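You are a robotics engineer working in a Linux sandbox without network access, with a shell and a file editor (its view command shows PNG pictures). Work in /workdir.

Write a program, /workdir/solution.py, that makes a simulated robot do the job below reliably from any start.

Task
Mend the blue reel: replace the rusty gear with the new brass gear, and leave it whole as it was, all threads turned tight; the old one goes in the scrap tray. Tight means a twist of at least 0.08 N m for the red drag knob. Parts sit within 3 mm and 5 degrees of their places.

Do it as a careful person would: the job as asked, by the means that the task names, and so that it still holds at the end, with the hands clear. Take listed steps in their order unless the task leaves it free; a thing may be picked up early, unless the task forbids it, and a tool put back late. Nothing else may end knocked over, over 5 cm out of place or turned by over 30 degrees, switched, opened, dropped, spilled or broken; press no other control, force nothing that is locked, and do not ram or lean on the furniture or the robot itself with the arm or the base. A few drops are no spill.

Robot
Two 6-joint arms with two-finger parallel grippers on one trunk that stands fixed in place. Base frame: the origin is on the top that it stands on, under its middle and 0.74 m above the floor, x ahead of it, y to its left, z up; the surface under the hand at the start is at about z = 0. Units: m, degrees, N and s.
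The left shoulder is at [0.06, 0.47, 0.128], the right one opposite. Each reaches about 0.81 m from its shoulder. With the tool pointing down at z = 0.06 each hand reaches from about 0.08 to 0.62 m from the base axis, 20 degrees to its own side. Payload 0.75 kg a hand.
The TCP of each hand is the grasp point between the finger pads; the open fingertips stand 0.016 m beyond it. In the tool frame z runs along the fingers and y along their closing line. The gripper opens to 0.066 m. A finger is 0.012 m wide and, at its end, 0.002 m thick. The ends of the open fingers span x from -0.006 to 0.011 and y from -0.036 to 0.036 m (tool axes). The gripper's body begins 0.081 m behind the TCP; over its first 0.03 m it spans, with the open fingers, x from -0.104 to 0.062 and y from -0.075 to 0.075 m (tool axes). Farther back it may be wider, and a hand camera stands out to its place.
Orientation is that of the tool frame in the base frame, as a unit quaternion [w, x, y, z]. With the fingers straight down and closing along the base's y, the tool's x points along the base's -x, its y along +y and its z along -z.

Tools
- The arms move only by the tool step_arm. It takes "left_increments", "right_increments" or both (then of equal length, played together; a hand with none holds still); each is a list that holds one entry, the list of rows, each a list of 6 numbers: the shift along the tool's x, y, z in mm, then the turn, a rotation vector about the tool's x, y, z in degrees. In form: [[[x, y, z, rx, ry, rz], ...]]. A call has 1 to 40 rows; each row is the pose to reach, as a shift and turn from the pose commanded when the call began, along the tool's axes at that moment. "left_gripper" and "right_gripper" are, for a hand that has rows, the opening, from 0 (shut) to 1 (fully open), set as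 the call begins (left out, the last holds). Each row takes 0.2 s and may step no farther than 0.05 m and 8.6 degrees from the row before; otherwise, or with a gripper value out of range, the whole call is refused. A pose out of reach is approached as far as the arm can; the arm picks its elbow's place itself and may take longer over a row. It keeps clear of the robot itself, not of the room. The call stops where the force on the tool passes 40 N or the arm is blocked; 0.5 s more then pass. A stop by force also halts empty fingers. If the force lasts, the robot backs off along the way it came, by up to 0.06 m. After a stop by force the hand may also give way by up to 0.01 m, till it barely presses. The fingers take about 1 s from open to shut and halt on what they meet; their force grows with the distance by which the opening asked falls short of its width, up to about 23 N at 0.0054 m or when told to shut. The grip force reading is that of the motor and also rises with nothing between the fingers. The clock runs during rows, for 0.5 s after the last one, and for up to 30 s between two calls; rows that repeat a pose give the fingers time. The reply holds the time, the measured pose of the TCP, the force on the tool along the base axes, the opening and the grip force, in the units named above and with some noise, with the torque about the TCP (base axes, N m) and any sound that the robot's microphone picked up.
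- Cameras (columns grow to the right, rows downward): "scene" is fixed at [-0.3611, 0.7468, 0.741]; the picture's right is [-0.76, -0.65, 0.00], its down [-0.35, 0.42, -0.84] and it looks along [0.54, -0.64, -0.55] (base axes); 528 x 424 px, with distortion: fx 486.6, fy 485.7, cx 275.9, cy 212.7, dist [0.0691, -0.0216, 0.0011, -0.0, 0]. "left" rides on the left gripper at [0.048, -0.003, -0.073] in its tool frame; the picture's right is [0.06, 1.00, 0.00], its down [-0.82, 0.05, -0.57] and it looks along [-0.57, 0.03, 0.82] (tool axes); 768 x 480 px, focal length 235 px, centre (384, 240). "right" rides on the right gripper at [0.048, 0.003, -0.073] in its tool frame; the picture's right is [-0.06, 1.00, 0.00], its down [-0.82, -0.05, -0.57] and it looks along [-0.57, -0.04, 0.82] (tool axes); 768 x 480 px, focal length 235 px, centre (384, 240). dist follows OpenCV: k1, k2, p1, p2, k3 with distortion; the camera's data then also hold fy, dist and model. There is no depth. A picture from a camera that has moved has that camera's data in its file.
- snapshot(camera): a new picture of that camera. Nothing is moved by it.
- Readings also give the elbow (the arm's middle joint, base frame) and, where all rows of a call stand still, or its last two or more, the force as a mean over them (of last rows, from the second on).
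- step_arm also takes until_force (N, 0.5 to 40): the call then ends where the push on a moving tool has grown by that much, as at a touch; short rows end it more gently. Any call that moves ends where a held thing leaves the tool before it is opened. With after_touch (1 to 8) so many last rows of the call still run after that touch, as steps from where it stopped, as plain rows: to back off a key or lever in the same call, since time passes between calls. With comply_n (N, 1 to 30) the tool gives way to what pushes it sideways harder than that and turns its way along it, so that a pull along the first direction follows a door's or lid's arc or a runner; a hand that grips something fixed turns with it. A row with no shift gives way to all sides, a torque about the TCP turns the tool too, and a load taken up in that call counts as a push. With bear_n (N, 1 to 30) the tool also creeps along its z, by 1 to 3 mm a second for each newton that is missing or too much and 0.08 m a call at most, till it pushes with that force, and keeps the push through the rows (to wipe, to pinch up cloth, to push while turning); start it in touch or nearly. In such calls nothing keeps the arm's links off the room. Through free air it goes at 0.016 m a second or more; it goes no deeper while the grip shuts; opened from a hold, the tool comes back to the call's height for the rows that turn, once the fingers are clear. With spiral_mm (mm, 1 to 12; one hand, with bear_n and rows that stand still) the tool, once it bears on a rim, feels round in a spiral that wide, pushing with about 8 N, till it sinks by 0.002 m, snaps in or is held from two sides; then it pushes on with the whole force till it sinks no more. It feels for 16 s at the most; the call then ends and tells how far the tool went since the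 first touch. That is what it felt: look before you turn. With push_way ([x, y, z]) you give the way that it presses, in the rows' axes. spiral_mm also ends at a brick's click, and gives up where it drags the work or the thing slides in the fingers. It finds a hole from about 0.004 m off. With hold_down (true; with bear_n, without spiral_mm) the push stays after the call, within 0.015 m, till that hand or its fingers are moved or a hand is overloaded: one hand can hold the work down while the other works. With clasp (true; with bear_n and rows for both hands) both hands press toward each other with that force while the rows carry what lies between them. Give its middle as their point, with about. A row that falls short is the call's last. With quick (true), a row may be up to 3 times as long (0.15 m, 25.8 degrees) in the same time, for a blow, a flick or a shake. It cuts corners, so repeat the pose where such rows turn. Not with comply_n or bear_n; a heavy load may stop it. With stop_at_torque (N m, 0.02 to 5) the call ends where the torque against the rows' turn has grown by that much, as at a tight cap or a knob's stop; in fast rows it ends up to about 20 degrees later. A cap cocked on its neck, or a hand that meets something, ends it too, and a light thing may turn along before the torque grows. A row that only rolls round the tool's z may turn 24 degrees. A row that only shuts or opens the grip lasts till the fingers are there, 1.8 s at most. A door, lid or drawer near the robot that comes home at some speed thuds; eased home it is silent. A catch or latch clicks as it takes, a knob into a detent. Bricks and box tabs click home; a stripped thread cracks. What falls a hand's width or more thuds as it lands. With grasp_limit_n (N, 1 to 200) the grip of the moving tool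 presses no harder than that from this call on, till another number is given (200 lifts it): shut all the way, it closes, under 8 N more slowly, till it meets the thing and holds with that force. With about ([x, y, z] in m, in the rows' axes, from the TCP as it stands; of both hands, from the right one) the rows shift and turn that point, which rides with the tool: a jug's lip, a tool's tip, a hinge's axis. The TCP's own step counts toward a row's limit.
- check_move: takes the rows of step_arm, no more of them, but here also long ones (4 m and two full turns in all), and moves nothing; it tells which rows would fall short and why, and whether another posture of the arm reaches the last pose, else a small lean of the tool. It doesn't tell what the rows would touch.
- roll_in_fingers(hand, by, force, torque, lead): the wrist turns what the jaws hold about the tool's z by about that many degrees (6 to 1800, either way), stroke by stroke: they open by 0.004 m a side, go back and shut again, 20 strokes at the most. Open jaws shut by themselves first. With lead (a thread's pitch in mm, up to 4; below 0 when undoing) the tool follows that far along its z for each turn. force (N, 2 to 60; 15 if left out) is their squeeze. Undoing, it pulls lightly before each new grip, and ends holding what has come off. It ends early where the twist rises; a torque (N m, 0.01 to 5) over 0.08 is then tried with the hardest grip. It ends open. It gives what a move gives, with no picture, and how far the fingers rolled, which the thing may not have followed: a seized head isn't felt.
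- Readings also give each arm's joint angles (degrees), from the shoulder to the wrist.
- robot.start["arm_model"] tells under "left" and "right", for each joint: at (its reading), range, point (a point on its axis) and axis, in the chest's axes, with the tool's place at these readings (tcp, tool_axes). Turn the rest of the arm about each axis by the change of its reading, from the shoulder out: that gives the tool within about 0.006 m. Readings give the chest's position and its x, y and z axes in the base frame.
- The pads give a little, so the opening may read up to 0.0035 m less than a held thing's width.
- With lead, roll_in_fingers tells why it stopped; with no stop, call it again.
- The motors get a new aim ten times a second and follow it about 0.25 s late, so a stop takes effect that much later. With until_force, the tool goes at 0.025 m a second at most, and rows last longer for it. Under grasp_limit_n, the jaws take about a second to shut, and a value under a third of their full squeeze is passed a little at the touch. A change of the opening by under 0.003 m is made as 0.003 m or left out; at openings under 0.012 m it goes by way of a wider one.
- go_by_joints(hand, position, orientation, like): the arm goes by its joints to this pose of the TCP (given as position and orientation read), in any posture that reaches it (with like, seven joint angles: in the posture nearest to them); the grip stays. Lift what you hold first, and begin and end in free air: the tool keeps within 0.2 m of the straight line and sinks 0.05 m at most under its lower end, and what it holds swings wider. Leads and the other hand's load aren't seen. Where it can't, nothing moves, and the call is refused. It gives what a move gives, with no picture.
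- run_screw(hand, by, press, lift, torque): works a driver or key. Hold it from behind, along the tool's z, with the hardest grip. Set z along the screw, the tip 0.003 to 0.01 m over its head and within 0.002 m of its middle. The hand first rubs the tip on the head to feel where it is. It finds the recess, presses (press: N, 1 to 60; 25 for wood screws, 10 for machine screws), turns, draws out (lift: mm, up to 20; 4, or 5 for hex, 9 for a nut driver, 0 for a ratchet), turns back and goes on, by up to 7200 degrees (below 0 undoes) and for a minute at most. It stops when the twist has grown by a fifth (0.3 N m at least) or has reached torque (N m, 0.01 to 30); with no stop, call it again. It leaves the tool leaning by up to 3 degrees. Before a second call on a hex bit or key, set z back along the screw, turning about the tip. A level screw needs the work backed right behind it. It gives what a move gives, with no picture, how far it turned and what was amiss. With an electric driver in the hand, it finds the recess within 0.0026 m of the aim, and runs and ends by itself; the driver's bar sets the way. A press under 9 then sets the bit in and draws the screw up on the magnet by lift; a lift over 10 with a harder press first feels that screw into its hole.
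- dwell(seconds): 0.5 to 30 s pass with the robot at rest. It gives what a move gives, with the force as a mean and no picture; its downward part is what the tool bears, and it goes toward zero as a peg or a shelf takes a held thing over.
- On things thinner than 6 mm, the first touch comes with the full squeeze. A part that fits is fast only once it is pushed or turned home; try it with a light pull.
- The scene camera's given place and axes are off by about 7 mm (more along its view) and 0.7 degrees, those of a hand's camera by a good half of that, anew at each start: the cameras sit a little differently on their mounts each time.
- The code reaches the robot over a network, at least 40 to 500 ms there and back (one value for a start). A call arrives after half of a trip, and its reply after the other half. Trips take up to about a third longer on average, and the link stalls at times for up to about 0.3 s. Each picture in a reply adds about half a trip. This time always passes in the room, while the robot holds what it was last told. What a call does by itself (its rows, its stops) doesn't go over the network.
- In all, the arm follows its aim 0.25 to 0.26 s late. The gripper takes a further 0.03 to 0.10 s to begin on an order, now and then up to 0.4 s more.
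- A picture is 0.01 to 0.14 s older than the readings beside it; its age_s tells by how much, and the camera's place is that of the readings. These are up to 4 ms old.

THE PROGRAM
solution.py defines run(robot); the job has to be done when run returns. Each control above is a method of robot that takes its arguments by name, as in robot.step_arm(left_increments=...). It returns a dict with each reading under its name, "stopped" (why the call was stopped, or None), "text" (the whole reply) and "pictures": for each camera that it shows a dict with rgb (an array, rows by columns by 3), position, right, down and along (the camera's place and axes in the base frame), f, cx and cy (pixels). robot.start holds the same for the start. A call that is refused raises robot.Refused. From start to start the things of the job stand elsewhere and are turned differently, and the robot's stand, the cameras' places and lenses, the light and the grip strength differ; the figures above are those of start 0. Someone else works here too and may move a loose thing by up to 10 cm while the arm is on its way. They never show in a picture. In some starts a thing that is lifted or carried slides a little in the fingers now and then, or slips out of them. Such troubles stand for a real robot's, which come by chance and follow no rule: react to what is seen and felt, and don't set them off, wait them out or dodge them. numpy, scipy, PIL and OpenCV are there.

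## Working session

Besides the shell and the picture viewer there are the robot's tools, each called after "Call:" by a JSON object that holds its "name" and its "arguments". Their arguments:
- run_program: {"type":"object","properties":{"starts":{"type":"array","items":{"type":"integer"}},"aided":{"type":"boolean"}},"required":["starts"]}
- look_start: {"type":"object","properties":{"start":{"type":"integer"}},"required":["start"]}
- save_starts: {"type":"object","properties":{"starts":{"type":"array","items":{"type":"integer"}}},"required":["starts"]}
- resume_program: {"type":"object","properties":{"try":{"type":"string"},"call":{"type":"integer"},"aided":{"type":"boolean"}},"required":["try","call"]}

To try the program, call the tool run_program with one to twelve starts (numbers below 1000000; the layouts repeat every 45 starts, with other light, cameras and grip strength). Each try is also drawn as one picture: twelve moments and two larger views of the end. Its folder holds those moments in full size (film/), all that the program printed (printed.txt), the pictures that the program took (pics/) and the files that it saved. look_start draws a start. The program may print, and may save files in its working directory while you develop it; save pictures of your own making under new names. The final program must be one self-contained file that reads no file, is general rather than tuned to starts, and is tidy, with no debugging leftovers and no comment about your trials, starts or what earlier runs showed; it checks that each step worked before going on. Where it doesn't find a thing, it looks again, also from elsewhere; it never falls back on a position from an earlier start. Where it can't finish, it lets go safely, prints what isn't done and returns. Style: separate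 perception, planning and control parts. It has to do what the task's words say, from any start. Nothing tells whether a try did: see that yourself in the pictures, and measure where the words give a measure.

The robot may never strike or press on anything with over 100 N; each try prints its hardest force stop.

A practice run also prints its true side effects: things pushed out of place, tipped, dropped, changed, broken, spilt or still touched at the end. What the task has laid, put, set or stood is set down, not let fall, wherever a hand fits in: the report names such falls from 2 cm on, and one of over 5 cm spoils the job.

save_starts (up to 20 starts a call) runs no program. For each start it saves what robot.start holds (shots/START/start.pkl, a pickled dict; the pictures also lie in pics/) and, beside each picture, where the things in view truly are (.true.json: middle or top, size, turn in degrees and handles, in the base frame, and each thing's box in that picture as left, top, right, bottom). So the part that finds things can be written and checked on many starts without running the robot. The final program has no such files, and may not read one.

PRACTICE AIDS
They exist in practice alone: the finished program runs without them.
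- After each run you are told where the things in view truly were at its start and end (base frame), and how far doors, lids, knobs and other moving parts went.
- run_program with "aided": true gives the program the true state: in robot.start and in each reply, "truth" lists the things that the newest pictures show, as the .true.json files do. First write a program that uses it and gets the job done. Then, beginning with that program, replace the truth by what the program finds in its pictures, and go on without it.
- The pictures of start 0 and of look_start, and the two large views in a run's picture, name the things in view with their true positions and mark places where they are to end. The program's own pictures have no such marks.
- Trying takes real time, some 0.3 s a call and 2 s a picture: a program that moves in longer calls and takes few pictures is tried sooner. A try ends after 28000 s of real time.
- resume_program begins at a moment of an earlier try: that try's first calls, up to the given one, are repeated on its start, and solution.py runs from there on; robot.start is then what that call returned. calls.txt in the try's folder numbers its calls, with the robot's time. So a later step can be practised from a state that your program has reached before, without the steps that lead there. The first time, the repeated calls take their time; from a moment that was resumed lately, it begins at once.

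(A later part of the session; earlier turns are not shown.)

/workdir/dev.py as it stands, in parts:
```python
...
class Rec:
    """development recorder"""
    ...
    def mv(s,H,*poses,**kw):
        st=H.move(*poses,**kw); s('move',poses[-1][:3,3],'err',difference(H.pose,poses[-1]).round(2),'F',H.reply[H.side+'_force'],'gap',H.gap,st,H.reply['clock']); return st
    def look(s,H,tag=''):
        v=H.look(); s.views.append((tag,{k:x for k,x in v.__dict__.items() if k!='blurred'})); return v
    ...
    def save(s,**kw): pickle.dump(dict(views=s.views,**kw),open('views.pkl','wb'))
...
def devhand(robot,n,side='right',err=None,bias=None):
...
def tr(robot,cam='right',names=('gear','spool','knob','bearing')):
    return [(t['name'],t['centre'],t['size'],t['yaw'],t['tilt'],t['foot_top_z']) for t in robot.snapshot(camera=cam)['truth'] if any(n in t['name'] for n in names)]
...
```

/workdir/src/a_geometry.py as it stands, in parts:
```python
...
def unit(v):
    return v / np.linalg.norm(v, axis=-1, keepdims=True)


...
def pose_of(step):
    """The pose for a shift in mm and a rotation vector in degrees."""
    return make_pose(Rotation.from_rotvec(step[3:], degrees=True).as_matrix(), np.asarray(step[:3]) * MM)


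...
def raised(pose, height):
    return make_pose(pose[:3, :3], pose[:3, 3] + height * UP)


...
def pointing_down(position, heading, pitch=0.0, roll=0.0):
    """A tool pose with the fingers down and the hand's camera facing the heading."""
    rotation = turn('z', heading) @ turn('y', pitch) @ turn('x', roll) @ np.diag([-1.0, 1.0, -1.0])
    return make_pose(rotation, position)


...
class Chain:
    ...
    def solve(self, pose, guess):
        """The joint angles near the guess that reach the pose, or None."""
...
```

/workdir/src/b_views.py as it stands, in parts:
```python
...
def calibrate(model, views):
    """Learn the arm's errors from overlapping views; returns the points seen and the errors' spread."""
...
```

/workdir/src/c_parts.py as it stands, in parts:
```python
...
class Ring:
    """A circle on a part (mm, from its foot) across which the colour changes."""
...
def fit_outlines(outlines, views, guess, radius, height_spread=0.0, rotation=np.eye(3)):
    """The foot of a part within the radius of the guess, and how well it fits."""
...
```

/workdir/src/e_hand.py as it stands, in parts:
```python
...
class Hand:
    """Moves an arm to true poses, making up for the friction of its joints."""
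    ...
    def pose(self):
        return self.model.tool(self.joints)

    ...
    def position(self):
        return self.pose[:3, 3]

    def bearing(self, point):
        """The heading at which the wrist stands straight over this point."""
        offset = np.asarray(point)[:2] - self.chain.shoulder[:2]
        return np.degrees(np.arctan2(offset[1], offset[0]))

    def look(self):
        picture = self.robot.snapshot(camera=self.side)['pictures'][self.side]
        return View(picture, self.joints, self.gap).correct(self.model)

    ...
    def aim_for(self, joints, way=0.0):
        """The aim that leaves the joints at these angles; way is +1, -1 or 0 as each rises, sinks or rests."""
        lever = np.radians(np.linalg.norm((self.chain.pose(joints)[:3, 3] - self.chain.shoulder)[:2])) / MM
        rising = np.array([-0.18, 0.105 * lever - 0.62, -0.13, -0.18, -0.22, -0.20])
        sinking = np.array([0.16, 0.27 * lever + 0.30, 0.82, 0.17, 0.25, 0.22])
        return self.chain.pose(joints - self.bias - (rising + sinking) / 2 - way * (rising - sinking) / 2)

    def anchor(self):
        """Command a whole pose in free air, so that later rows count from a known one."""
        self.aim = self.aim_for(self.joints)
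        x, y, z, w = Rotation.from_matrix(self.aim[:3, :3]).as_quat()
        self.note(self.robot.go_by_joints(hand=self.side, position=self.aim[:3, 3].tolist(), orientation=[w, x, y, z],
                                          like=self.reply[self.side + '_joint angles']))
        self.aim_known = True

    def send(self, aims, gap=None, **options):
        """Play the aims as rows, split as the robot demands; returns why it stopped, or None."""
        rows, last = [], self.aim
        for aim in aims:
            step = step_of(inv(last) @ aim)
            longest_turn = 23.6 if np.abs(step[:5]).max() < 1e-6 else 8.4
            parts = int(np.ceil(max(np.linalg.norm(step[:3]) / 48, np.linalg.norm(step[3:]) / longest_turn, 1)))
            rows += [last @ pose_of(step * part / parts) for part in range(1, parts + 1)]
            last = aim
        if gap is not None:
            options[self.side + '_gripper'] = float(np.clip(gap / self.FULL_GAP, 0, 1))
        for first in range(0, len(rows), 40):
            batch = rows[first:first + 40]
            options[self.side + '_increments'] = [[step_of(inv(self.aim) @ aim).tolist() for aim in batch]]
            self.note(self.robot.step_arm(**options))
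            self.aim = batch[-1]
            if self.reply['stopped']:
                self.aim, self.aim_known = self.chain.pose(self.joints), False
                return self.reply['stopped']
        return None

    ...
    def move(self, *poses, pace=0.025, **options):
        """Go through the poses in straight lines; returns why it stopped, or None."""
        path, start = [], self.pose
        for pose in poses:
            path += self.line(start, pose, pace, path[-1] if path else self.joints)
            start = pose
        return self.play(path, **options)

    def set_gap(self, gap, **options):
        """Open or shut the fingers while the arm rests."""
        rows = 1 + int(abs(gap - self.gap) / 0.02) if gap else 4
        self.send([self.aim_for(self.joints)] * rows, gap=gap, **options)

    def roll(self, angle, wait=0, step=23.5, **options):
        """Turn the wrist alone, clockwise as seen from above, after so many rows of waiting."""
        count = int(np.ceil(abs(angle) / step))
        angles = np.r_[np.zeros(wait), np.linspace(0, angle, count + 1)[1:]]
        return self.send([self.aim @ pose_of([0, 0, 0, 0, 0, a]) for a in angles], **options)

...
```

View /workdir/tmp/a.png

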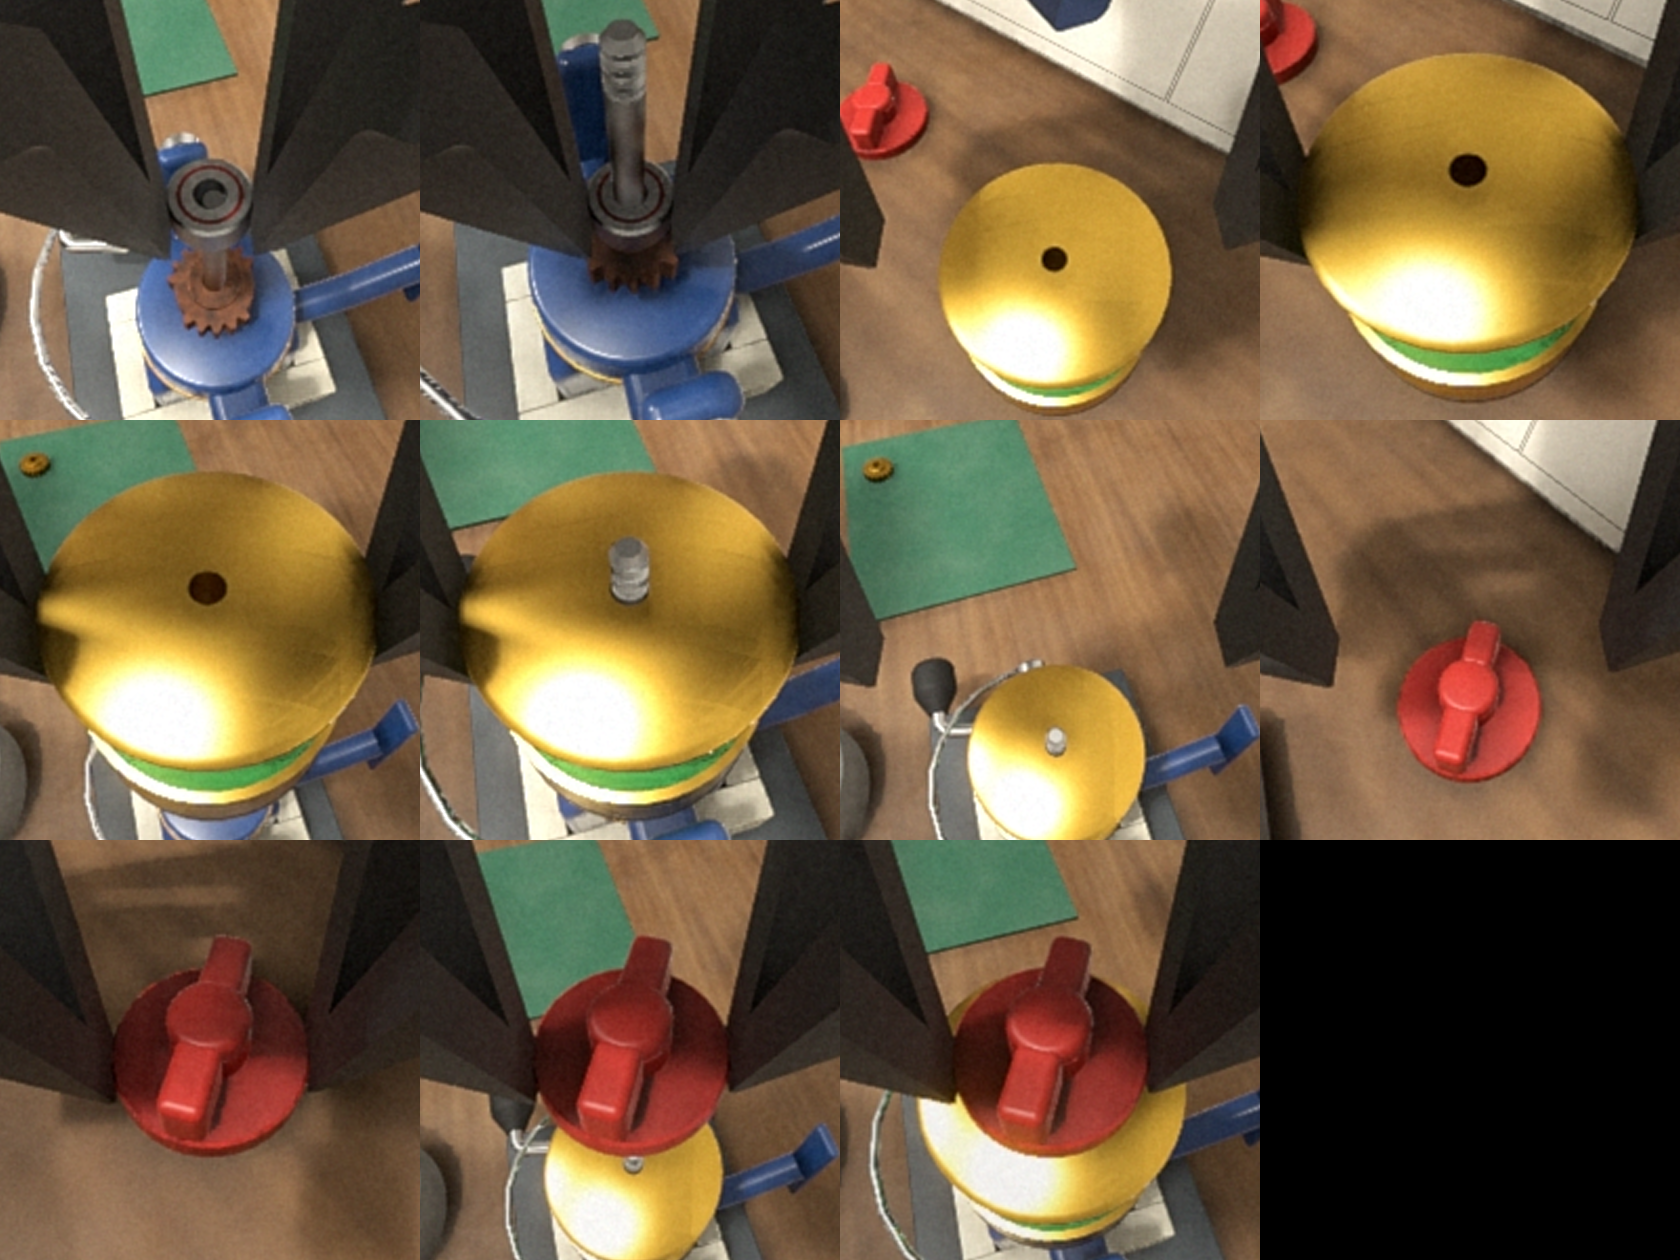

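```bash
cd /workdir && cat > solution.py <<'EOF'
exec(open('/workdir/dev.py').read())
KNOB_LINES=[Ring(18.8,1,RED,side=1),Ring(18.8,5,RED,side=-1)]
def run(robot):
    R=Rec(); H=devhand(robot,0,err='006_start0'); H.anchor(); tip=np.array([.1554,-.0493,.170]); hd=H.bearing(tip)
    def Q(p,h=hd): return pointing_down(p,h)
    def st(tag):
        T=np.array(H.reply['right_ft_torque']); R(tag,'J7',H.joints[5].round(2),'lag',(H.chain.solve(H.aim,H.joints)[5]-H.joints[5]).round(2),'p',(H.position*1e3).round(1),'gap',H.gap,'tz',round(T@H.pose[:3,2],3),'F',H.reply['right_force'],H.reply['stopped'],[l for l in H.reply['text'].split('\n') if ':' not in l or 'sound' in l or 'hear' in l])
    H.set_gap(.05); R.mv(H,raised(H.pose,.03)); H.roll(-162); R.mv(H,Q(tip+[0,0,.03])); 
    f,s=fit_outlines(KNOB_LINES,[R.look(H)],np.r_[tip[:2],.160],.008); R(f,s,tr(robot)[-1])
    H.roll(-165); R.mv(H,Q(f+[0,0,.0185],hd+165),pace=.008); st('down')
    H.set_gap(0); st('shut'); R(H.reply['text'])
    H.aim=H.aim
    for k in range(2):
        for i in range(16):
            H.roll(20,step=10); st(f'{k} step {i}')
        R(tr(robot)[-1])
        H.set_gap(.046); H.roll(-320); st('back'); R.mv(H,raised(H.pose,.006),Q(f+[0,0,.018],hd+165),pace=.008); H.set_gap(0); st('shut')
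    R.save()
EOF
```

```text
(no output)
```

Call:
{"name": "resume_program", "arguments": {"try": "015_start0", "call": 210, "aided": true}}

```text
start 0: the program ran to its end; ended at 457 s after 52 calls; force stops 0; side effects: surf cradle was pushed out of place; surf knob is still touched; picture: runs/016_start0/film.png
truly, at the start (base frame, m): brass gear middle [0.072, 0.263, 0.01], turned 79.0 degrees; gold spool middle [0.155, -0.05, 0.133], turned -90.0 degrees; red drag knob middle [0.155, -0.05, 0.169], turned -90.0 degrees; surf scrap top [0.137, -0.219, 0.004], turned -108.0 degrees; leaflet middle [0.417, -0.247, 0.133], turned -88.0 degrees; blue reel middle [0.169, -0.029, 0.091], turned -90.0 degrees; scrap tray middle [0.137, -0.219, 0.011], turned -108.0 degrees; reel cradle middle [0.155, -0.05, 0.02], turned -90.0 degrees
truly, at the end (base frame, m): brass gear middle [0.072, 0.263, 0.01], turned 79.0 degrees; gold spool middle [0.156, -0.045, 0.134], turned 9.0 degrees; red drag knob middle [0.157, -0.046, 0.169], turned -21.0 degrees; surf scrap top [0.137, -0.219, 0.004], turned -108.0 degrees; blue reel middle [0.179, -0.055, 0.091], turned -169.0 degrees; reel cradle middle [0.155, -0.045, 0.02], turned -169.0 degrees; scrap tray middle [0.137, -0.219, 0.011], turned -108.0 degrees; service mat middle [0.126, 0.213, 0.002], turned -88.0 degrees; leaflet middle [0.417, -0.247, 0.133], turned -88.0 degrees
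```

```bash
cd /workdir && cut -c1-250 runs/016_start0/log.txt
```

```text
[11] move [ 0.1574 -0.0468  0.2164] err [ 0.03 -0.14  0.06  0.01 -0.    0.05] F [-0.5, -6.3, -7.1] gap 0.05 None 390.6
[15] move [ 0.1554 -0.0493  0.2   ] err [ 0.33 -0.49 -1.44 -0.29 -0.03  0.14] F [4.5, 19.4, 5.3] gap 0.05 None 393.9
[18] [ 0.1556 -0.049   0.16  ] 0.5422271159767436 ('rusty gear', [0.155, -0.05, 0.116], [0.024, 0.024, 0.011], -89.0, 0, [0.11, 0.121])
[23] move [ 0.1556 -0.049   0.1785] err [-0.07 -0.68 -0.7  -0.32  0.09 -0.09] F [-0.4, 0.9, 6.6] gap 0.05 None 398.6
[23] down J7 -164.98 lag -0.29 p [155.5 -49.7 177.8] gap 0.05 tz 0.001 F [-0.4, 0.9, 6.6] None []
[27] shut J7 -164.98 lag -0.01 p [155.5 -49.6 177.2] gap 0.037 tz -0.0 F [2.4, 8.7, 3.1] None []
[27] clock: 400.2
left_position: [0.301, 0.4695, 0.3251]
left_orientation: [-0.004, 0.0, 1.0, 0.0]
left_force: [0.5, -0.1, -0.1]
left_mean force: [0.04, -0.31, 0.07]
left_ft_torque: [0.0, -0.01, 0.01]
left_finger_gap: 0.066
left_finger_force: 0.0
left_joint angles: [0.1, -19.1, 0.0, 90.9, 0.0, 108.8, 0.0]
left_elbow: [0.0181, 0.47, 0.4309]
right_position: [0.1568, -0.0514, 0.1784]
right_orientation: [0.008, 0.856, 0.516, -0.002]
right_force: [2.4, 8.7, 3.1]
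right_mean force: [1.65, 5.04, 1.19]
right_ft_torque: [-0.33, 0.12, 0.0]
right_finger_gap: 0.037
right_finger_force: 22.5
right_joint angles: [77.2, 14.6, 0.0, 80.2, -0.5, 86.0, -165.0]
right_elbow: [0.0902, -0.3401, 0.4031]
right joints allow a turn about the tool's z of: [340.0, -10.0]
chest position: [0.0001, -0.0002, 0.1281]
chest axes: [[1.0, 0.0, 0.0], [0.0, 1.0, 0.0], [0.0, 0.0, 1.0]]
[31] 0 step 0 J7 -145.6 lag 0.61 p [155.5 -49.6 177.2] gap 0.037 tz -0.08 F [0.0, 1.1, 0.6] None []
[35] 0 step 1 J7 -125.98 lag 1.0 p [155.4 -49.5 177.2] gap 0.037 tz -0.17 F [0.7, -0.5, 0.2] None []
[40] 0 step 2 J7 -105.89 lag 0.9 p [155.4 -49.5 177.2] gap 0.0365 tz -0.201 F [0.4, 0.4, -0.6] None []
[45] 0 step 3 J7 -86.96 lag 1.97 p [154.4 -49.3 177.3] gap 0.037 tz -0.39 F [1.3, 5.5, -0.2] None []
[49] 0 step 4 J7 -66.78 lag 1.79 p [153.4 -48.6 177.3] gap 0.037 tz -0.33 F [1.0, 8.6, 1.6] None []
[53] 0 step 5 J7 -46.87 lag 1.88 p [155.3 -49.2 177.4] gap 0.0367 tz -0.281 F [-0.7, -3.6, -0.4] None []
[58] 0 step 6 J7 -27.08 lag 2.08 p [155.7 -50.4 177.6] gap 0.037 tz -0.42 F [0.3, -1.0, -0.3] None []
[64] 0 step 7 J7 -5.9 lag 0.89 p [154.6 -52.  178. ] gap 0.0345 tz -0.289 F [-0.2, -1.8, 1.5] None []
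[69] 0 step 8 J7 15.18 lag -0.2 p [149.9 -52.9 179. ] gap 0.0278 tz 0.048 F [-2.7, 3.4, 10.8] None []
[74] 0 step 9 J7 34.34 lag 0.65 p [143.5 -52.3 179.7] gap 0.0115 tz -0.131 F [-8.1, -7.5, 4.8] None []
[80] 0 step 10 J7 54.72 lag 0.26 p [143.6 -52.  180.3] gap 0.002 tz 0.042 F [-8.2, -9.5, 0.0] None []
[87] 0 step 11 J7 73.1 lag 0.0 p [142.9 -51.  180.5] gap 0.0 tz 0.08 F [-0.5, 1.1, 1.7] stopped in row 2 (right hand): the held thing left the tool; the commanded pose is now the measured one []
[92] 0 step 12 J7 92.42 lag 0.68 p [141.9 -51.1 180.3] gap 0.0 tz -0.065 F [-1.5, -4.4, -2.0] None []
[96] 0 step 13 J7 112.12 lag 0.99 p [141.5 -50.9 180.2] gap 0.0 tz -0.039 F [-1.4, 1.4, 1.0] None []
[99] 0 step 14 J7 132.35 lag 0.76 p [141.  -50.6 180.5] gap 0.0 tz -0.031 F [-1.2, -0.3, 2.3] None []
[103] 0 step 15 J7 152.35 lag 0.77 p [140.6 -50.3 180.6] gap 0.0 tz -0.05 F [-2.5, -2.8, -2.1] None []
[105] ('rusty gear', [0.157, -0.045, 0.116], [0.024, 0.024, 0.011], -93.0, 4, [0.11, 0.123])
[124] back J7 -166.98 lag -0.67 p [143.1 -48.6 190.4] gap 0.0455 tz 0.001 F [2.9, 5.5, 1.8] None []
[128] move [ 0.1556 -0.049   0.178 ] err [-0.58 -0.23  8.46  1.15 -0.06  0.4 ] F [-0.2, 1.4, 6.4] gap 0.0457 None 428.4
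[135] shut J7 -165.47 lag -0.03 p [153.8 -48.7 186.9] gap 0.014 tz 0.027 F [1.8, 15.6, -0.2] None []
[140] 1 step 0 J7 -146.57 lag 1.08 p [153.7 -48.7 187.1] gap 0.014 tz -0.05 F [-0.2, 2.1, 0.2] None []
[146] 1 step 1 J7 -126.19 lag 0.69 p [153.8 -48.7 187.2] gap 0.014 tz -0.06 F [0.8, 9.0, -0.6] None []
[151] 1 step 2 J7 -106.58 lag 1.08 p [153.8 -48.8 187.2] gap 0.014 tz -0.049 F [-0.4, 2.4, -1.8] None []
[157] 1 step 3 J7 -86.28 lag 0.78 p [154.2 -48.4 187.5] gap 0.014 tz -0.072 F [1.1, 5.3, -2.0] None []
[163] 1 step 4 J7 -66.51 lag 1.01 p [154.9 -47.2 188. ] gap 0.014 tz -0.11 F [-1.8, 2.8, -5.2] None []
[169] 1 step 5 J7 -46.31 lag 0.8 p [155.7 -47.1 188.1] gap 0.014 tz -0.087 F [2.0, 4.5, -3.0] None []
[176] 1 step 6 J7 -26.43 lag 0.92 p [156.8 -46.8 188.4] gap 0.014 tz -0.105 F [2.8, 10.8, -6.2] None []
[182] 1 step 7 J7 -6.49 lag 0.97 p [157.5 -47.1 188.3] gap 0.014 tz -0.137 F [1.7, 1.5, -9.8] None []
[188] 1 step 8 J7 13.52 lag 0.96 p [157.2 -48.4 188.4] gap 0.014 tz -0.163 F [1.7, -0.6, -13.0] None []
[193] 1 step 9 J7 33.43 lag 1.05 p [156.7 -48.3 188.4] gap 0.014 tz -0.174 F [3.1, 5.3, -4.9] None []
[199] 1 step 10 J7 52.7 lag 1.77 p [156.5 -48.5 188.5] gap 0.0143 tz -0.323 F [3.0, 10.5, -1.7] None []
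[207] 1 step 11 J7 69.31 lag 5.17 p [156.2 -48.6 188.4] gap 0.0203 tz -1.202 F [4.5, 11.2, -1.6] None []
[212] 1 step 12 J7 89.94 lag 4.53 p [154.5 -48.2 189. ] gap 0.0245 tz -1.163 F [2.3, 7.5, -3.8] None []
[216] 1 step 13 J7 109.71 lag 4.77 p [154.4 -48.1 189. ] gap 0.0245 tz -1.203 F [3.0, 6.6, -3.9] None []
[221] 1 step 14 J7 129.62 lag 4.86 p [154.8 -48.2 189. ] gap 0.0245 tz -1.215 F [2.5, 6.6, -3.4] None []
[226] 1 step 15 J7 149.28 lag 5.21 p [154.7 -48.3 189. ] gap 0.0245 tz -1.328 F [3.5, 9.8, -2.6] None []
[228] ('rusty gear', [0.156, -0.046, 0.116], [0.024, 0.024, 0.011], -169.0, 1, [0.111, 0.122])
[237] back J7 -170.3 lag -0.41 p [155.2 -48.1 191. ] gap 0.0455 tz 0.009 F [1.8, 10.8, 0.3] None []
[239] move [ 0.1556 -0.049   0.178 ] err [ 0.11 -0.04  8.06  0.94 -0.21  0.13] F [-0.7, 1.5, 6.2] gap 0.0455 None 455.6
[243] shut J7 -165.38 lag 0.17 p [155.7 -48.7 186.8] gap 0.0362 tz 0.01 F [-1.9, -3.0, -4.6] None []
```

```bash
cd /workdir && python - <<'EOF'
s=open('/workdir/src/e_hand.py').read()
s=s.replace('''    def look(self):''','''    def over(self, position, lean=0.0, spin=0.0, sway=0.0):
        """The pose at this position with the fingers leaning away from the shoulder, then spun about themselves."""
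        return pointing_down(position, self.bearing(position), -lean, sway) @ pose_of([0, 0, 0, 0, 0, spin])

    def look(self):''')
s=s.replace("self.aim, self.aim_known = self.chain.pose(self.joints), False","self.aim, self.aim_known = self.aim_for(self.joints), False")
open('/workdir/src/e_hand.py','w').write(s)
EOF
cat >> dev.py <<'EOF'
def truthof(n):
    return pickle.load(open('/workdir/tmp/truths.pkl','rb'))[n%45]
def whichstart(robot):
    p=np.r_[robot.start['right_position'],robot.start['left_position']]
    T={t['name']:t for t in robot.start['truth']}; best=[]
    for n,th in enumerate(pickle.load(open('/workdir/tmp/truths.pkl','rb'))):
        best.append(sum(np.abs(np.array(T[k]['centre'])-th[k]['centre']).sum() for k in T if k in th and 'centre' in T[k]))
    return int(np.argmin(best))
EOF
cat > solution.py <<'EOF'
exec(open('/workdir/dev.py').read())
KNOB_LINES=[Ring(18.8,1,RED,side=1),Ring(18.8,5,RED,side=-1)]
SURVEY={'right':[(.21,-.36,.29,-20,0,0),(.13,-.30,.28,-10,55,10),(.22,-.22,.29,22,0,0),(.28,-.28,.30,0,-75,-10),(.27,-.15,.31,10,-70,8),(.12,-.18,.27,-5,60,-8)],
        'left':[(.24,.37,.22,-20,0,0),(.11,.30,.22,-25,0,8),(.29,.25,.26,0,65,-10),(.14,.17,.24,10,-55,10),(.28,.13,.29,15,55,0)]}
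NEAR={'right':[(.0,.075,0,75,0),(.03,.06,20,0,0),(.0,.075,-8,-75,0),(0,.05,0,0,0)],'left':[(.03,.075,25,60,0),(.03,.075,25,-60,0),(.02,.055,22,0,0)]}
def run(robot):
    R=Rec(); n=whichstart(robot); th=truthof(n); R('layout',n)
    Hs={s:Hand(robot,s) for s in ('left','right')}; errs={}
    knob=np.r_[(th.get('red drag knob') or th['gold spool'])['centre'][:2],.159]
    for s,H in Hs.items():
        H.anchor(); x,y,z,*a=SURVEY[s][0]; R.mv(H,H.over([x,y,max(z,.3)],*a),pace=.035)
    for s,H in Hs.items():
        V=[]
        for x,y,z,*a in SURVEY[s]: R.mv(H,H.over([x,y,z],*a),pace=.035); V.append(R.look(H,s+' survey'))
        back=unit(np.r_[(H.chain.shoulder-knob)[:2],0])
        for b,up,*a in NEAR[s]: R.mv(H,H.over(knob+b*back+up*UP,*a),pace=.035); V.append(R.look(H,s+' near'))
        pts,spread=calibrate(H.model,V); R(s,'errors',H.model.errors.round(2),'spread',spread.round(2),len(pts),'table',np.median(pts[np.abs(pts[:,2])<.01,2])); errs[s]=H.model.errors
        f,sc=fit_outlines(KNOB_LINES,V[-len(NEAR[s]):],knob,.01,.002); R(s,'knob',(f-knob)*1e3,sc)
        if s=='left':
            g=np.array(th['brass gear']['centre']); g[2]=th['brass gear']['foot_top_z'][0]
            lean=22 if np.linalg.norm((g-H.chain.shoulder)[:2])>.22 else 0
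            R.mv(H,H.over(np.r_[g[:2],.22],lean),pace=.035,gap=.05)
            for up,sp in ((.09,50),(.09,-50),(.06,0)): R.mv(H,H.over(g+up*UP,lean,sp)); R.look(H,'gear hover')
            R.mv(H,H.over(g+.018*UP-np.sin(np.radians(lean))*.013*unit(np.r_[(g-H.chain.shoulder)[:2],0]),lean),pace=.012); R.look(H,'gear down'); H.set_gap(0); R('gap',H.gap); R.look(H,'gear gripped'); P=H.pose
            R.mv(H,raised(P,.06)); R.look(H,'gear lifted'); R(tr(robot,'left',('brass',))); R.mv(H,P,pace=.012); H.set_gap(.05); R.mv(H,raised(P,.2)); R.mv(H,H.over([.25,.35,.28]),pace=.035)
        else:
            H.set_gap(0); R.mv(H,H.over(np.r_[f[:2],.178+.016+.006])); R.mv(H,H.over(np.r_[f[:2],.178+.016-.005]),pace=.004); R('TOUCH tip z err mm',(H.position[2]-.016-.178)*1e3); R.look(H,'touch')
            R.mv(H,H.over(np.r_[f[:2],.23])); st=H.move(H.over(np.r_[f[:2],.178+.016-.012]),pace=.004,until_force=5); R('stop',st,H.position)
            R.mv(H,H.over(np.r_[f[:2],.25])); H.anchor(); R.mv(H,H.over(np.r_[f[:2],.22]));R.mv(H,H.over(np.r_[f[:2],.25]))
    R.save(errs=errs,start={k:v for k,v in robot.start.items()},layout=n)
EOF
```

```text
(no output)
```

Call:
{"name": "run_program", "arguments": {"starts": [1,3,5,10,13,15,18,25,36,40,43,44], "aided": true}}

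```text
start 1: the program ran to its end; ended at 120 s after 68 calls; force stops 0; side effects: none; picture: runs/017_start1/film.png
truly, at the start (base frame, m): brass gear middle [0.336, 0.062, 0.006], turned -104.0 degrees; gold spool middle [0.155, -0.05, 0.133], turned -90.0 degrees; red drag knob middle [0.155, -0.05, 0.169], turned -90.0 degrees; surf scrap top [0.113, -0.286, 0.004], turned -115.0 degrees; leaflet middle [0.431, -0.247, 0.133], turned -79.0 degrees; scrap tray middle [0.113, -0.286, 0.011], turned -115.0 degrees; blue reel middle [0.169, -0.029, 0.091], turned -90.0 degrees; reel cradle middle [0.155, -0.05, 0.02], turned -90.0 degrees
truly, at the end (base frame, m): brass gear middle [0.329, 0.058, 0.006], turned -111.0 degrees; gold spool middle [0.155, -0.05, 0.133], turned -90.0 degrees; red drag knob middle [0.155, -0.05, 0.169], turned -90.0 degrees; surf scrap top [0.113, -0.286, 0.004], turned -115.0 degrees; blue reel middle [0.168, -0.029, 0.091], turned -90.0 degrees; reel cradle middle [0.155, -0.05, 0.02], turned -90.0 degrees; scrap tray middle [0.113, -0.286, 0.011], turned -115.0 degrees; service mat middle [0.099, 0.191, 0.002], turned -98.0 degrees; leaflet middle [0.431, -0.247, 0.133], turned -79.0 degrees

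start 3: the program ran to its end; ended at 117 s after 68 calls; force stops 0; side effects: none; picture: runs/017_start3/film.png
truly, at the start (base frame, m): brass gear middle [0.229, 0.393, 0.006], turned -67.0 degrees; gold spool middle [0.155, 0.0, 0.133], turned -90.0 degrees; red drag knob middle [0.155, 0.0, 0.169], turned -90.0 degrees; surf scrap top [0.139, -0.204, 0.004], turned -96.0 degrees; blue reel middle [0.169, 0.021, 0.091], turned -90.0 degrees; leaflet middle [0.428, -0.164, 0.133], turned -75.0 degrees; reel cradle middle [0.155, 0.0, 0.02], turned -90.0 degrees; service mat middle [0.121, 0.233, 0.002], turned -92.0 degrees; scrap tray middle [0.139, -0.204, 0.011], turned -96.0 degrees
truly, at the end (base frame, m): brass gear middle [0.23, 0.395, 0.006], turned -67.0 degrees; gold spool middle [0.155, 0.0, 0.133], turned -90.0 degrees; red drag knob middle [0.155, 0.0, 0.169], turned -90.0 degrees; surf scrap top [0.139, -0.204, 0.004], turned -96.0 degrees; blue reel middle [0.168, 0.021, 0.091], turned -90.0 degrees; reel cradle middle [0.155, 0.0, 0.02], turned -90.0 degrees; scrap tray middle [0.139, -0.204, 0.011], turned -96.0 degrees; service mat middle [0.121, 0.233, 0.002], turned -92.0 degrees; leaflet middle [0.428, -0.164, 0.133], turned -75.0 degrees

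start 5: the program ran to its end; ended at 116 s after 68 calls; force stops 0; side effects: none; picture: runs/017_start5/film.png
truly, at the start (base frame, m): brass gear middle [0.159, 0.289, 0.009], turned 79.0 degrees; gold spool middle [0.155, -0.05, 0.133], turned -90.0 degrees; red drag knob middle [0.155, -0.05, 0.169], turned -90.0 degrees; surf scrap top [0.086, -0.231, 0.004], turned -113.0 degrees; leaflet middle [0.452, -0.239, 0.133], turned -104.0 degrees; blue reel middle [0.169, -0.029, 0.091], turned -90.0 degrees; reel cradle middle [0.155, -0.05, 0.02], turned -90.0 degrees; scrap tray middle [0.086, -0.231, 0.011], turned -113.0 degrees
truly, at the end (base frame, m): brass gear middle [0.162, 0.294, 0.008], turned 80.0 degrees; gold spool middle [0.155, -0.05, 0.133], turned -90.0 degrees; red drag knob middle [0.155, -0.05, 0.169], turned -90.0 degrees; surf scrap top [0.086, -0.231, 0.004], turned -113.0 degrees; blue reel middle [0.168, -0.029, 0.091], turned -90.0 degrees; reel cradle middle [0.155, -0.05, 0.02], turned -90.0 degrees; scrap tray middle [0.086, -0.231, 0.011], turned -113.0 degrees; service mat middle [0.122, 0.187, 0.002], turned -94.0 degrees; leaflet middle [0.452, -0.239, 0.133], turned -104.0 degrees

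start 10: the program ran to its end; ended at 131 s after 68 calls; force stops 0; side effects: none; picture: runs/017_start10/film.png
truly, at the start (base frame, m): brass gear middle [0.138, 0.251, 0.01], turned 127.0 degrees; gold spool middle [0.155, -0.1, 0.133], turned -90.0 degrees; red drag knob middle [0.155, -0.1, 0.169], turned -90.0 degrees; surf scrap top [0.094, -0.284, 0.004], turned -57.0 degrees; leaflet middle [0.452, -0.299, 0.133], turned -106.0 degrees; scrap tray middle [0.094, -0.284, 0.011], turned -57.0 degrees
truly, at the end (base frame, m): brass gear middle [0.135, 0.249, 0.01], turned 127.0 degrees; gold spool middle [0.155, -0.1, 0.133], turned -90.0 degrees; red drag knob middle [0.155, -0.1, 0.169], turned -90.0 degrees; surf scrap top [0.094, -0.284, 0.004], turned -57.0 degrees; blue reel middle [0.169, -0.079, 0.091], turned -90.0 degrees; reel cradle middle [0.155, -0.1, 0.02], turned -90.0 degrees; scrap tray middle [0.094, -0.284, 0.011], turned -57.0 degrees; service mat middle [0.132, 0.177, 0.002], turned -102.0 degrees; leaflet middle [0.452, -0.299, 0.133], turned -106.0 degrees

start 13: the program ran to its end; ended at 122 s after 68 calls; force stops 0; side effects: none; picture: runs/017_start13/film.png
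truly, at the start (base frame, m): brass gear middle [0.071, 0.332, 0.006], turned -59.0 degrees; gold spool middle [0.155, -0.05, 0.133], turned -90.0 degrees; red drag knob middle [0.155, -0.05, 0.169], turned -90.0 degrees; surf scrap top [0.129, -0.238, 0.004], turned -100.0 degrees; leaflet middle [0.448, -0.184, 0.133], turned -94.0 degrees; blue reel middle [0.169, -0.029, 0.091], turned -90.0 degrees; scrap tray middle [0.129, -0.238, 0.011], turned -100.0 degrees; reel cradle middle [0.155, -0.05, 0.02], turned -90.0 degrees; service mat middle [0.125, 0.19, 0.002], turned -90.0 degrees
truly, at the end (base frame, m): brass gear middle [0.071, 0.332, 0.006], turned -59.0 degrees; gold spool middle [0.155, -0.05, 0.133], turned -90.0 degrees; red drag knob middle [0.155, -0.05, 0.169], turned -90.0 degrees; surf scrap top [0.129, -0.238, 0.004], turned -100.0 degrees; blue reel middle [0.169, -0.029, 0.091], turned -90.0 degrees; reel cradle middle [0.155, -0.05, 0.02], turned -90.0 degrees; scrap tray middle [0.129, -0.238, 0.011], turned -100.0 degrees; service mat middle [0.125, 0.19, 0.002], turned -90.0 degrees; leaflet middle [0.448, -0.184, 0.133], turned -94.0 degrees

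start 15: the program ran to its end; ended at 122 s after 68 calls; force stops 0; side effects: none; picture: runs/017_start15/film.png
truly, at the start (base frame, m): brass gear middle [0.062, 0.076, 0.006], turned 69.0 degrees; gold spool middle [0.155, -0.05, 0.133], turned -90.0 degrees; red drag knob middle [0.155, -0.05, 0.169], turned -90.0 degrees; surf scrap top [0.143, -0.242, 0.004], turned -96.0 degrees; leaflet middle [0.4, -0.173, 0.133], turned -91.0 degrees; scrap tray middle [0.143, -0.242, 0.011], turned -96.0 degrees; blue reel middle [0.169, -0.029, 0.091], turned -90.0 degrees; reel cradle middle [0.155, -0.05, 0.02], turned -90.0 degrees; service mat middle [0.12, 0.217, 0.002], turned -96.0 degrees
truly, at the end (base frame, m): brass gear middle [0.074, 0.076, 0.006], turned 71.0 degrees; gold spool middle [0.155, -0.05, 0.133], turned -90.0 degrees; red drag knob middle [0.155, -0.05, 0.169], turned -90.0 degrees; surf scrap top [0.143, -0.242, 0.004], turned -96.0 degrees; blue reel middle [0.169, -0.029, 0.091], turned -90.0 degrees; reel cradle middle [0.155, -0.05, 0.02], turned -90.0 degrees; scrap tray middle [0.143, -0.242, 0.011], turned -96.0 degrees; leaflet middle [0.4, -0.173, 0.133], turned -91.0 degrees; service mat middle [0.12, 0.217, 0.002], turned -96.0 degrees

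start 18: the program ran to its end; ended at 118 s after 68 calls; force stops 0; side effects: none; picture: runs/017_start18/film.png
truly, at the start (base frame, m): brass gear middle [0.085, 0.086, 0.009], turned 105.0 degrees; gold spool middle [0.155, -0.05, 0.133], turned -90.0 degrees; red drag knob middle [0.155, -0.05, 0.169], turned -90.0 degrees; surf scrap top [0.127, -0.286, 0.004], turned -105.0 degrees; leaflet middle [0.467, -0.207, 0.133], turned -83.0 degrees; scrap tray middle [0.127, -0.286, 0.011], turned -105.0 degrees; white bulk line middle [0.68, -0.505, 0.038], turned -85.0 degrees
truly, at the end (base frame, m): brass gear middle [0.083, 0.086, 0.009], turned 104.0 degrees; gold spool middle [0.155, -0.05, 0.133], turned -90.0 degrees; red drag knob middle [0.155, -0.05, 0.169], turned -90.0 degrees; surf scrap top [0.127, -0.286, 0.004], turned -105.0 degrees; blue reel middle [0.169, -0.029, 0.091], turned -90.0 degrees; reel cradle middle [0.155, -0.05, 0.02], turned -90.0 degrees; scrap tray middle [0.127, -0.286, 0.011], turned -105.0 degrees; service mat middle [0.128, 0.184, 0.002], turned -98.0 degrees; leaflet middle [0.467, -0.207, 0.133], turned -83.0 degrees

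start 25: the program ran to its end; ended at 139 s after 68 calls; force stops 0; side effects: none; picture: runs/017_start25/film.png
truly, at the start (base frame, m): brass gear middle [0.342, 0.043, 0.006], turned 173.0 degrees; gold spool middle [0.155, -0.05, 0.133], turned -90.0 degrees; red drag knob middle [0.155, -0.05, 0.169], turned -90.0 degrees; surf scrap top [0.095, -0.251, 0.004], turned -52.0 degrees; leaflet middle [0.436, -0.222, 0.133], turned -98.0 degrees; scrap tray middle [0.095, -0.251, 0.011], turned -52.0 degrees; white bulk line middle [0.68, -0.505, 0.038], turned -85.0 degrees
truly, at the end (base frame, m): brass gear middle [0.344, 0.045, 0.006], turned 174.0 degrees; gold spool middle [0.155, -0.05, 0.133], turned -90.0 degrees; red drag knob middle [0.155, -0.05, 0.169], turned -90.0 degrees; surf scrap top [0.095, -0.251, 0.004], turned -52.0 degrees; blue reel middle [0.169, -0.029, 0.091], turned -90.0 degrees; reel cradle middle [0.155, -0.05, 0.02], turned -90.0 degrees; scrap tray middle [0.095, -0.251, 0.011], turned -52.0 degrees; service mat middle [0.104, 0.214, 0.002], turned -92.0 degrees; leaflet middle [0.436, -0.222, 0.133], turned -98.0 degrees

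start 36: the program ran to its end; ended at 129 s after 68 calls; force stops 0; side effects: none; picture: runs/017_start36/film.png
truly, at the start (base frame, m): brass gear middle [0.317, 0.316, 0.006], turned 84.0 degrees; gold spool middle [0.155, -0.05, 0.133], turned -90.0 degrees; red drag knob middle [0.155, -0.05, 0.169], turned -90.0 degrees; surf scrap top [0.124, -0.252, 0.004], turned -100.0 degrees; leaflet middle [0.468, -0.196, 0.133], turned -88.0 degrees; blue reel middle [0.169, -0.029, 0.091], turned -90.0 degrees; reel cradle middle [0.155, -0.05, 0.02], turned -90.0 degrees; scrap tray middle [0.124, -0.252, 0.011], turned -100.0 degrees; service mat middle [0.118, 0.22, 0.002], turned -85.0 degrees
truly, at the end (base frame, m): brass gear middle [0.315, 0.311, 0.006], turned 85.0 degrees; gold spool middle [0.155, -0.05, 0.133], turned -90.0 degrees; red drag knob middle [0.155, -0.05, 0.169], turned -90.0 degrees; surf scrap top [0.124, -0.252, 0.004], turned -100.0 degrees; blue reel middle [0.169, -0.029, 0.091], turned -90.0 degrees; reel cradle middle [0.155, -0.05, 0.02], turned -90.0 degrees; scrap tray middle [0.124, -0.252, 0.011], turned -100.0 degrees; service mat middle [0.118, 0.22, 0.002], turned -85.0 degrees; leaflet middle [0.468, -0.196, 0.133], turned -88.0 degrees

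start 40: the program ran to its end; ended at 134 s after 68 calls; force stops 0; side effects: none; picture: runs/017_start40/film.png
truly, at the start (base frame, m): brass gear middle [0.308, -0.01, 0.006], turned 156.0 degrees; gold spool middle [0.155, -0.05, 0.133], turned -90.0 degrees; red drag knob middle [0.155, -0.05, 0.169], turned -90.0 degrees; surf scrap top [0.149, -0.224, 0.004], turned -121.0 degrees; leaflet middle [0.465, -0.205, 0.133], turned -96.0 degrees; scrap tray middle [0.149, -0.224, 0.011], turned -121.0 degrees; service mat middle [0.138, 0.225, 0.002], turned -82.0 degrees; blue reel middle [0.169, -0.029, 0.091], turned -90.0 degrees
truly, at the end (base frame, m): brass gear middle [0.313, -0.007, 0.006], turned 153.0 degrees; gold spool middle [0.155, -0.05, 0.133], turned -90.0 degrees; red drag knob middle [0.155, -0.05, 0.169], turned -90.0 degrees; surf scrap top [0.149, -0.224, 0.004], turned -121.0 degrees; blue reel middle [0.169, -0.029, 0.091], turned -90.0 degrees; reel cradle middle [0.155, -0.05, 0.02], turned -90.0 degrees; scrap tray middle [0.149, -0.224, 0.011], turned -121.0 degrees; service mat middle [0.138, 0.225, 0.002], turned -82.0 degrees; leaflet middle [0.465, -0.205, 0.133], turned -96.0 degrees

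start 43: the program ran to its end; ended at 117 s after 68 calls; force stops 0; side effects: none; picture: runs/017_start43/film.png
truly, at the start (base frame, m): brass gear middle [0.128, 0.089, 0.009], turned 155.0 degrees; gold spool middle [0.155, -0.05, 0.133], turned -90.0 degrees; red drag knob middle [0.155, -0.05, 0.169], turned -90.0 degrees; surf scrap top [0.125, -0.259, 0.004], turned -82.0 degrees; leaflet middle [0.43, -0.24, 0.133], turned -81.0 degrees; scrap tray middle [0.125, -0.259, 0.011], turned -82.0 degrees; white bulk line middle [0.68, -0.505, 0.038], turned -85.0 degrees
truly, at the end (base frame, m): brass gear middle [0.125, 0.087, 0.009], turned 156.0 degrees; gold spool middle [0.155, -0.05, 0.133], turned -90.0 degrees; red drag knob middle [0.155, -0.05, 0.169], turned -90.0 degrees; surf scrap top [0.125, -0.259, 0.004], turned -82.0 degrees; blue reel middle [0.169, -0.029, 0.091], turned -90.0 degrees; reel cradle middle [0.155, -0.05, 0.02], turned -90.0 degrees; scrap tray middle [0.125, -0.259, 0.011], turned -82.0 degrees; service mat middle [0.142, 0.197, 0.002], turned -79.0 degrees; leaflet middle [0.43, -0.24, 0.133], turned -81.0 degrees

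start 44: the program ran to its end; ended at 128 s after 68 calls; force stops 1, the hardest at 53 N; side effects: none; picture: runs/017_start44/film.png
truly, at the start (base frame, m): brass gear middle [0.246, 0.261, 0.006], turned 157.0 degrees; gold spool middle [0.155, 0.0, 0.133], turned -90.0 degrees; red drag knob middle [0.155, 0.0, 0.169], turned -90.0 degrees; surf scrap top [0.161, -0.214, 0.004], turned -65.0 degrees; blue reel middle [0.169, 0.021, 0.091], turned -90.0 degrees; leaflet middle [0.439, -0.141, 0.133], turned -101.0 degrees; reel cradle middle [0.155, 0.0, 0.02], turned -90.0 degrees; scrap tray middle [0.161, -0.214, 0.011], turned -65.0 degrees; service mat middle [0.131, 0.266, 0.002], turned -91.0 degrees
truly, at the end (base frame, m): brass gear middle [0.244, 0.248, 0.006], turned 158.0 degrees; gold spool middle [0.155, 0.0, 0.133], turned -90.0 degrees; red drag knob middle [0.155, 0.0, 0.169], turned -90.0 degrees; surf scrap top [0.161, -0.214, 0.004], turned -65.0 degrees; blue reel middle [0.168, 0.021, 0.091], turned -90.0 degrees; reel cradle middle [0.155, 0.0, 0.02], turned -90.0 degrees; service mat middle [0.121, 0.265, 0.002], turned -92.0 degrees; scrap tray middle [0.161, -0.214, 0.011], turned -65.0 degrees; leaflet middle [0.439, -0.141, 0.133], turned -101.0 degrees
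```

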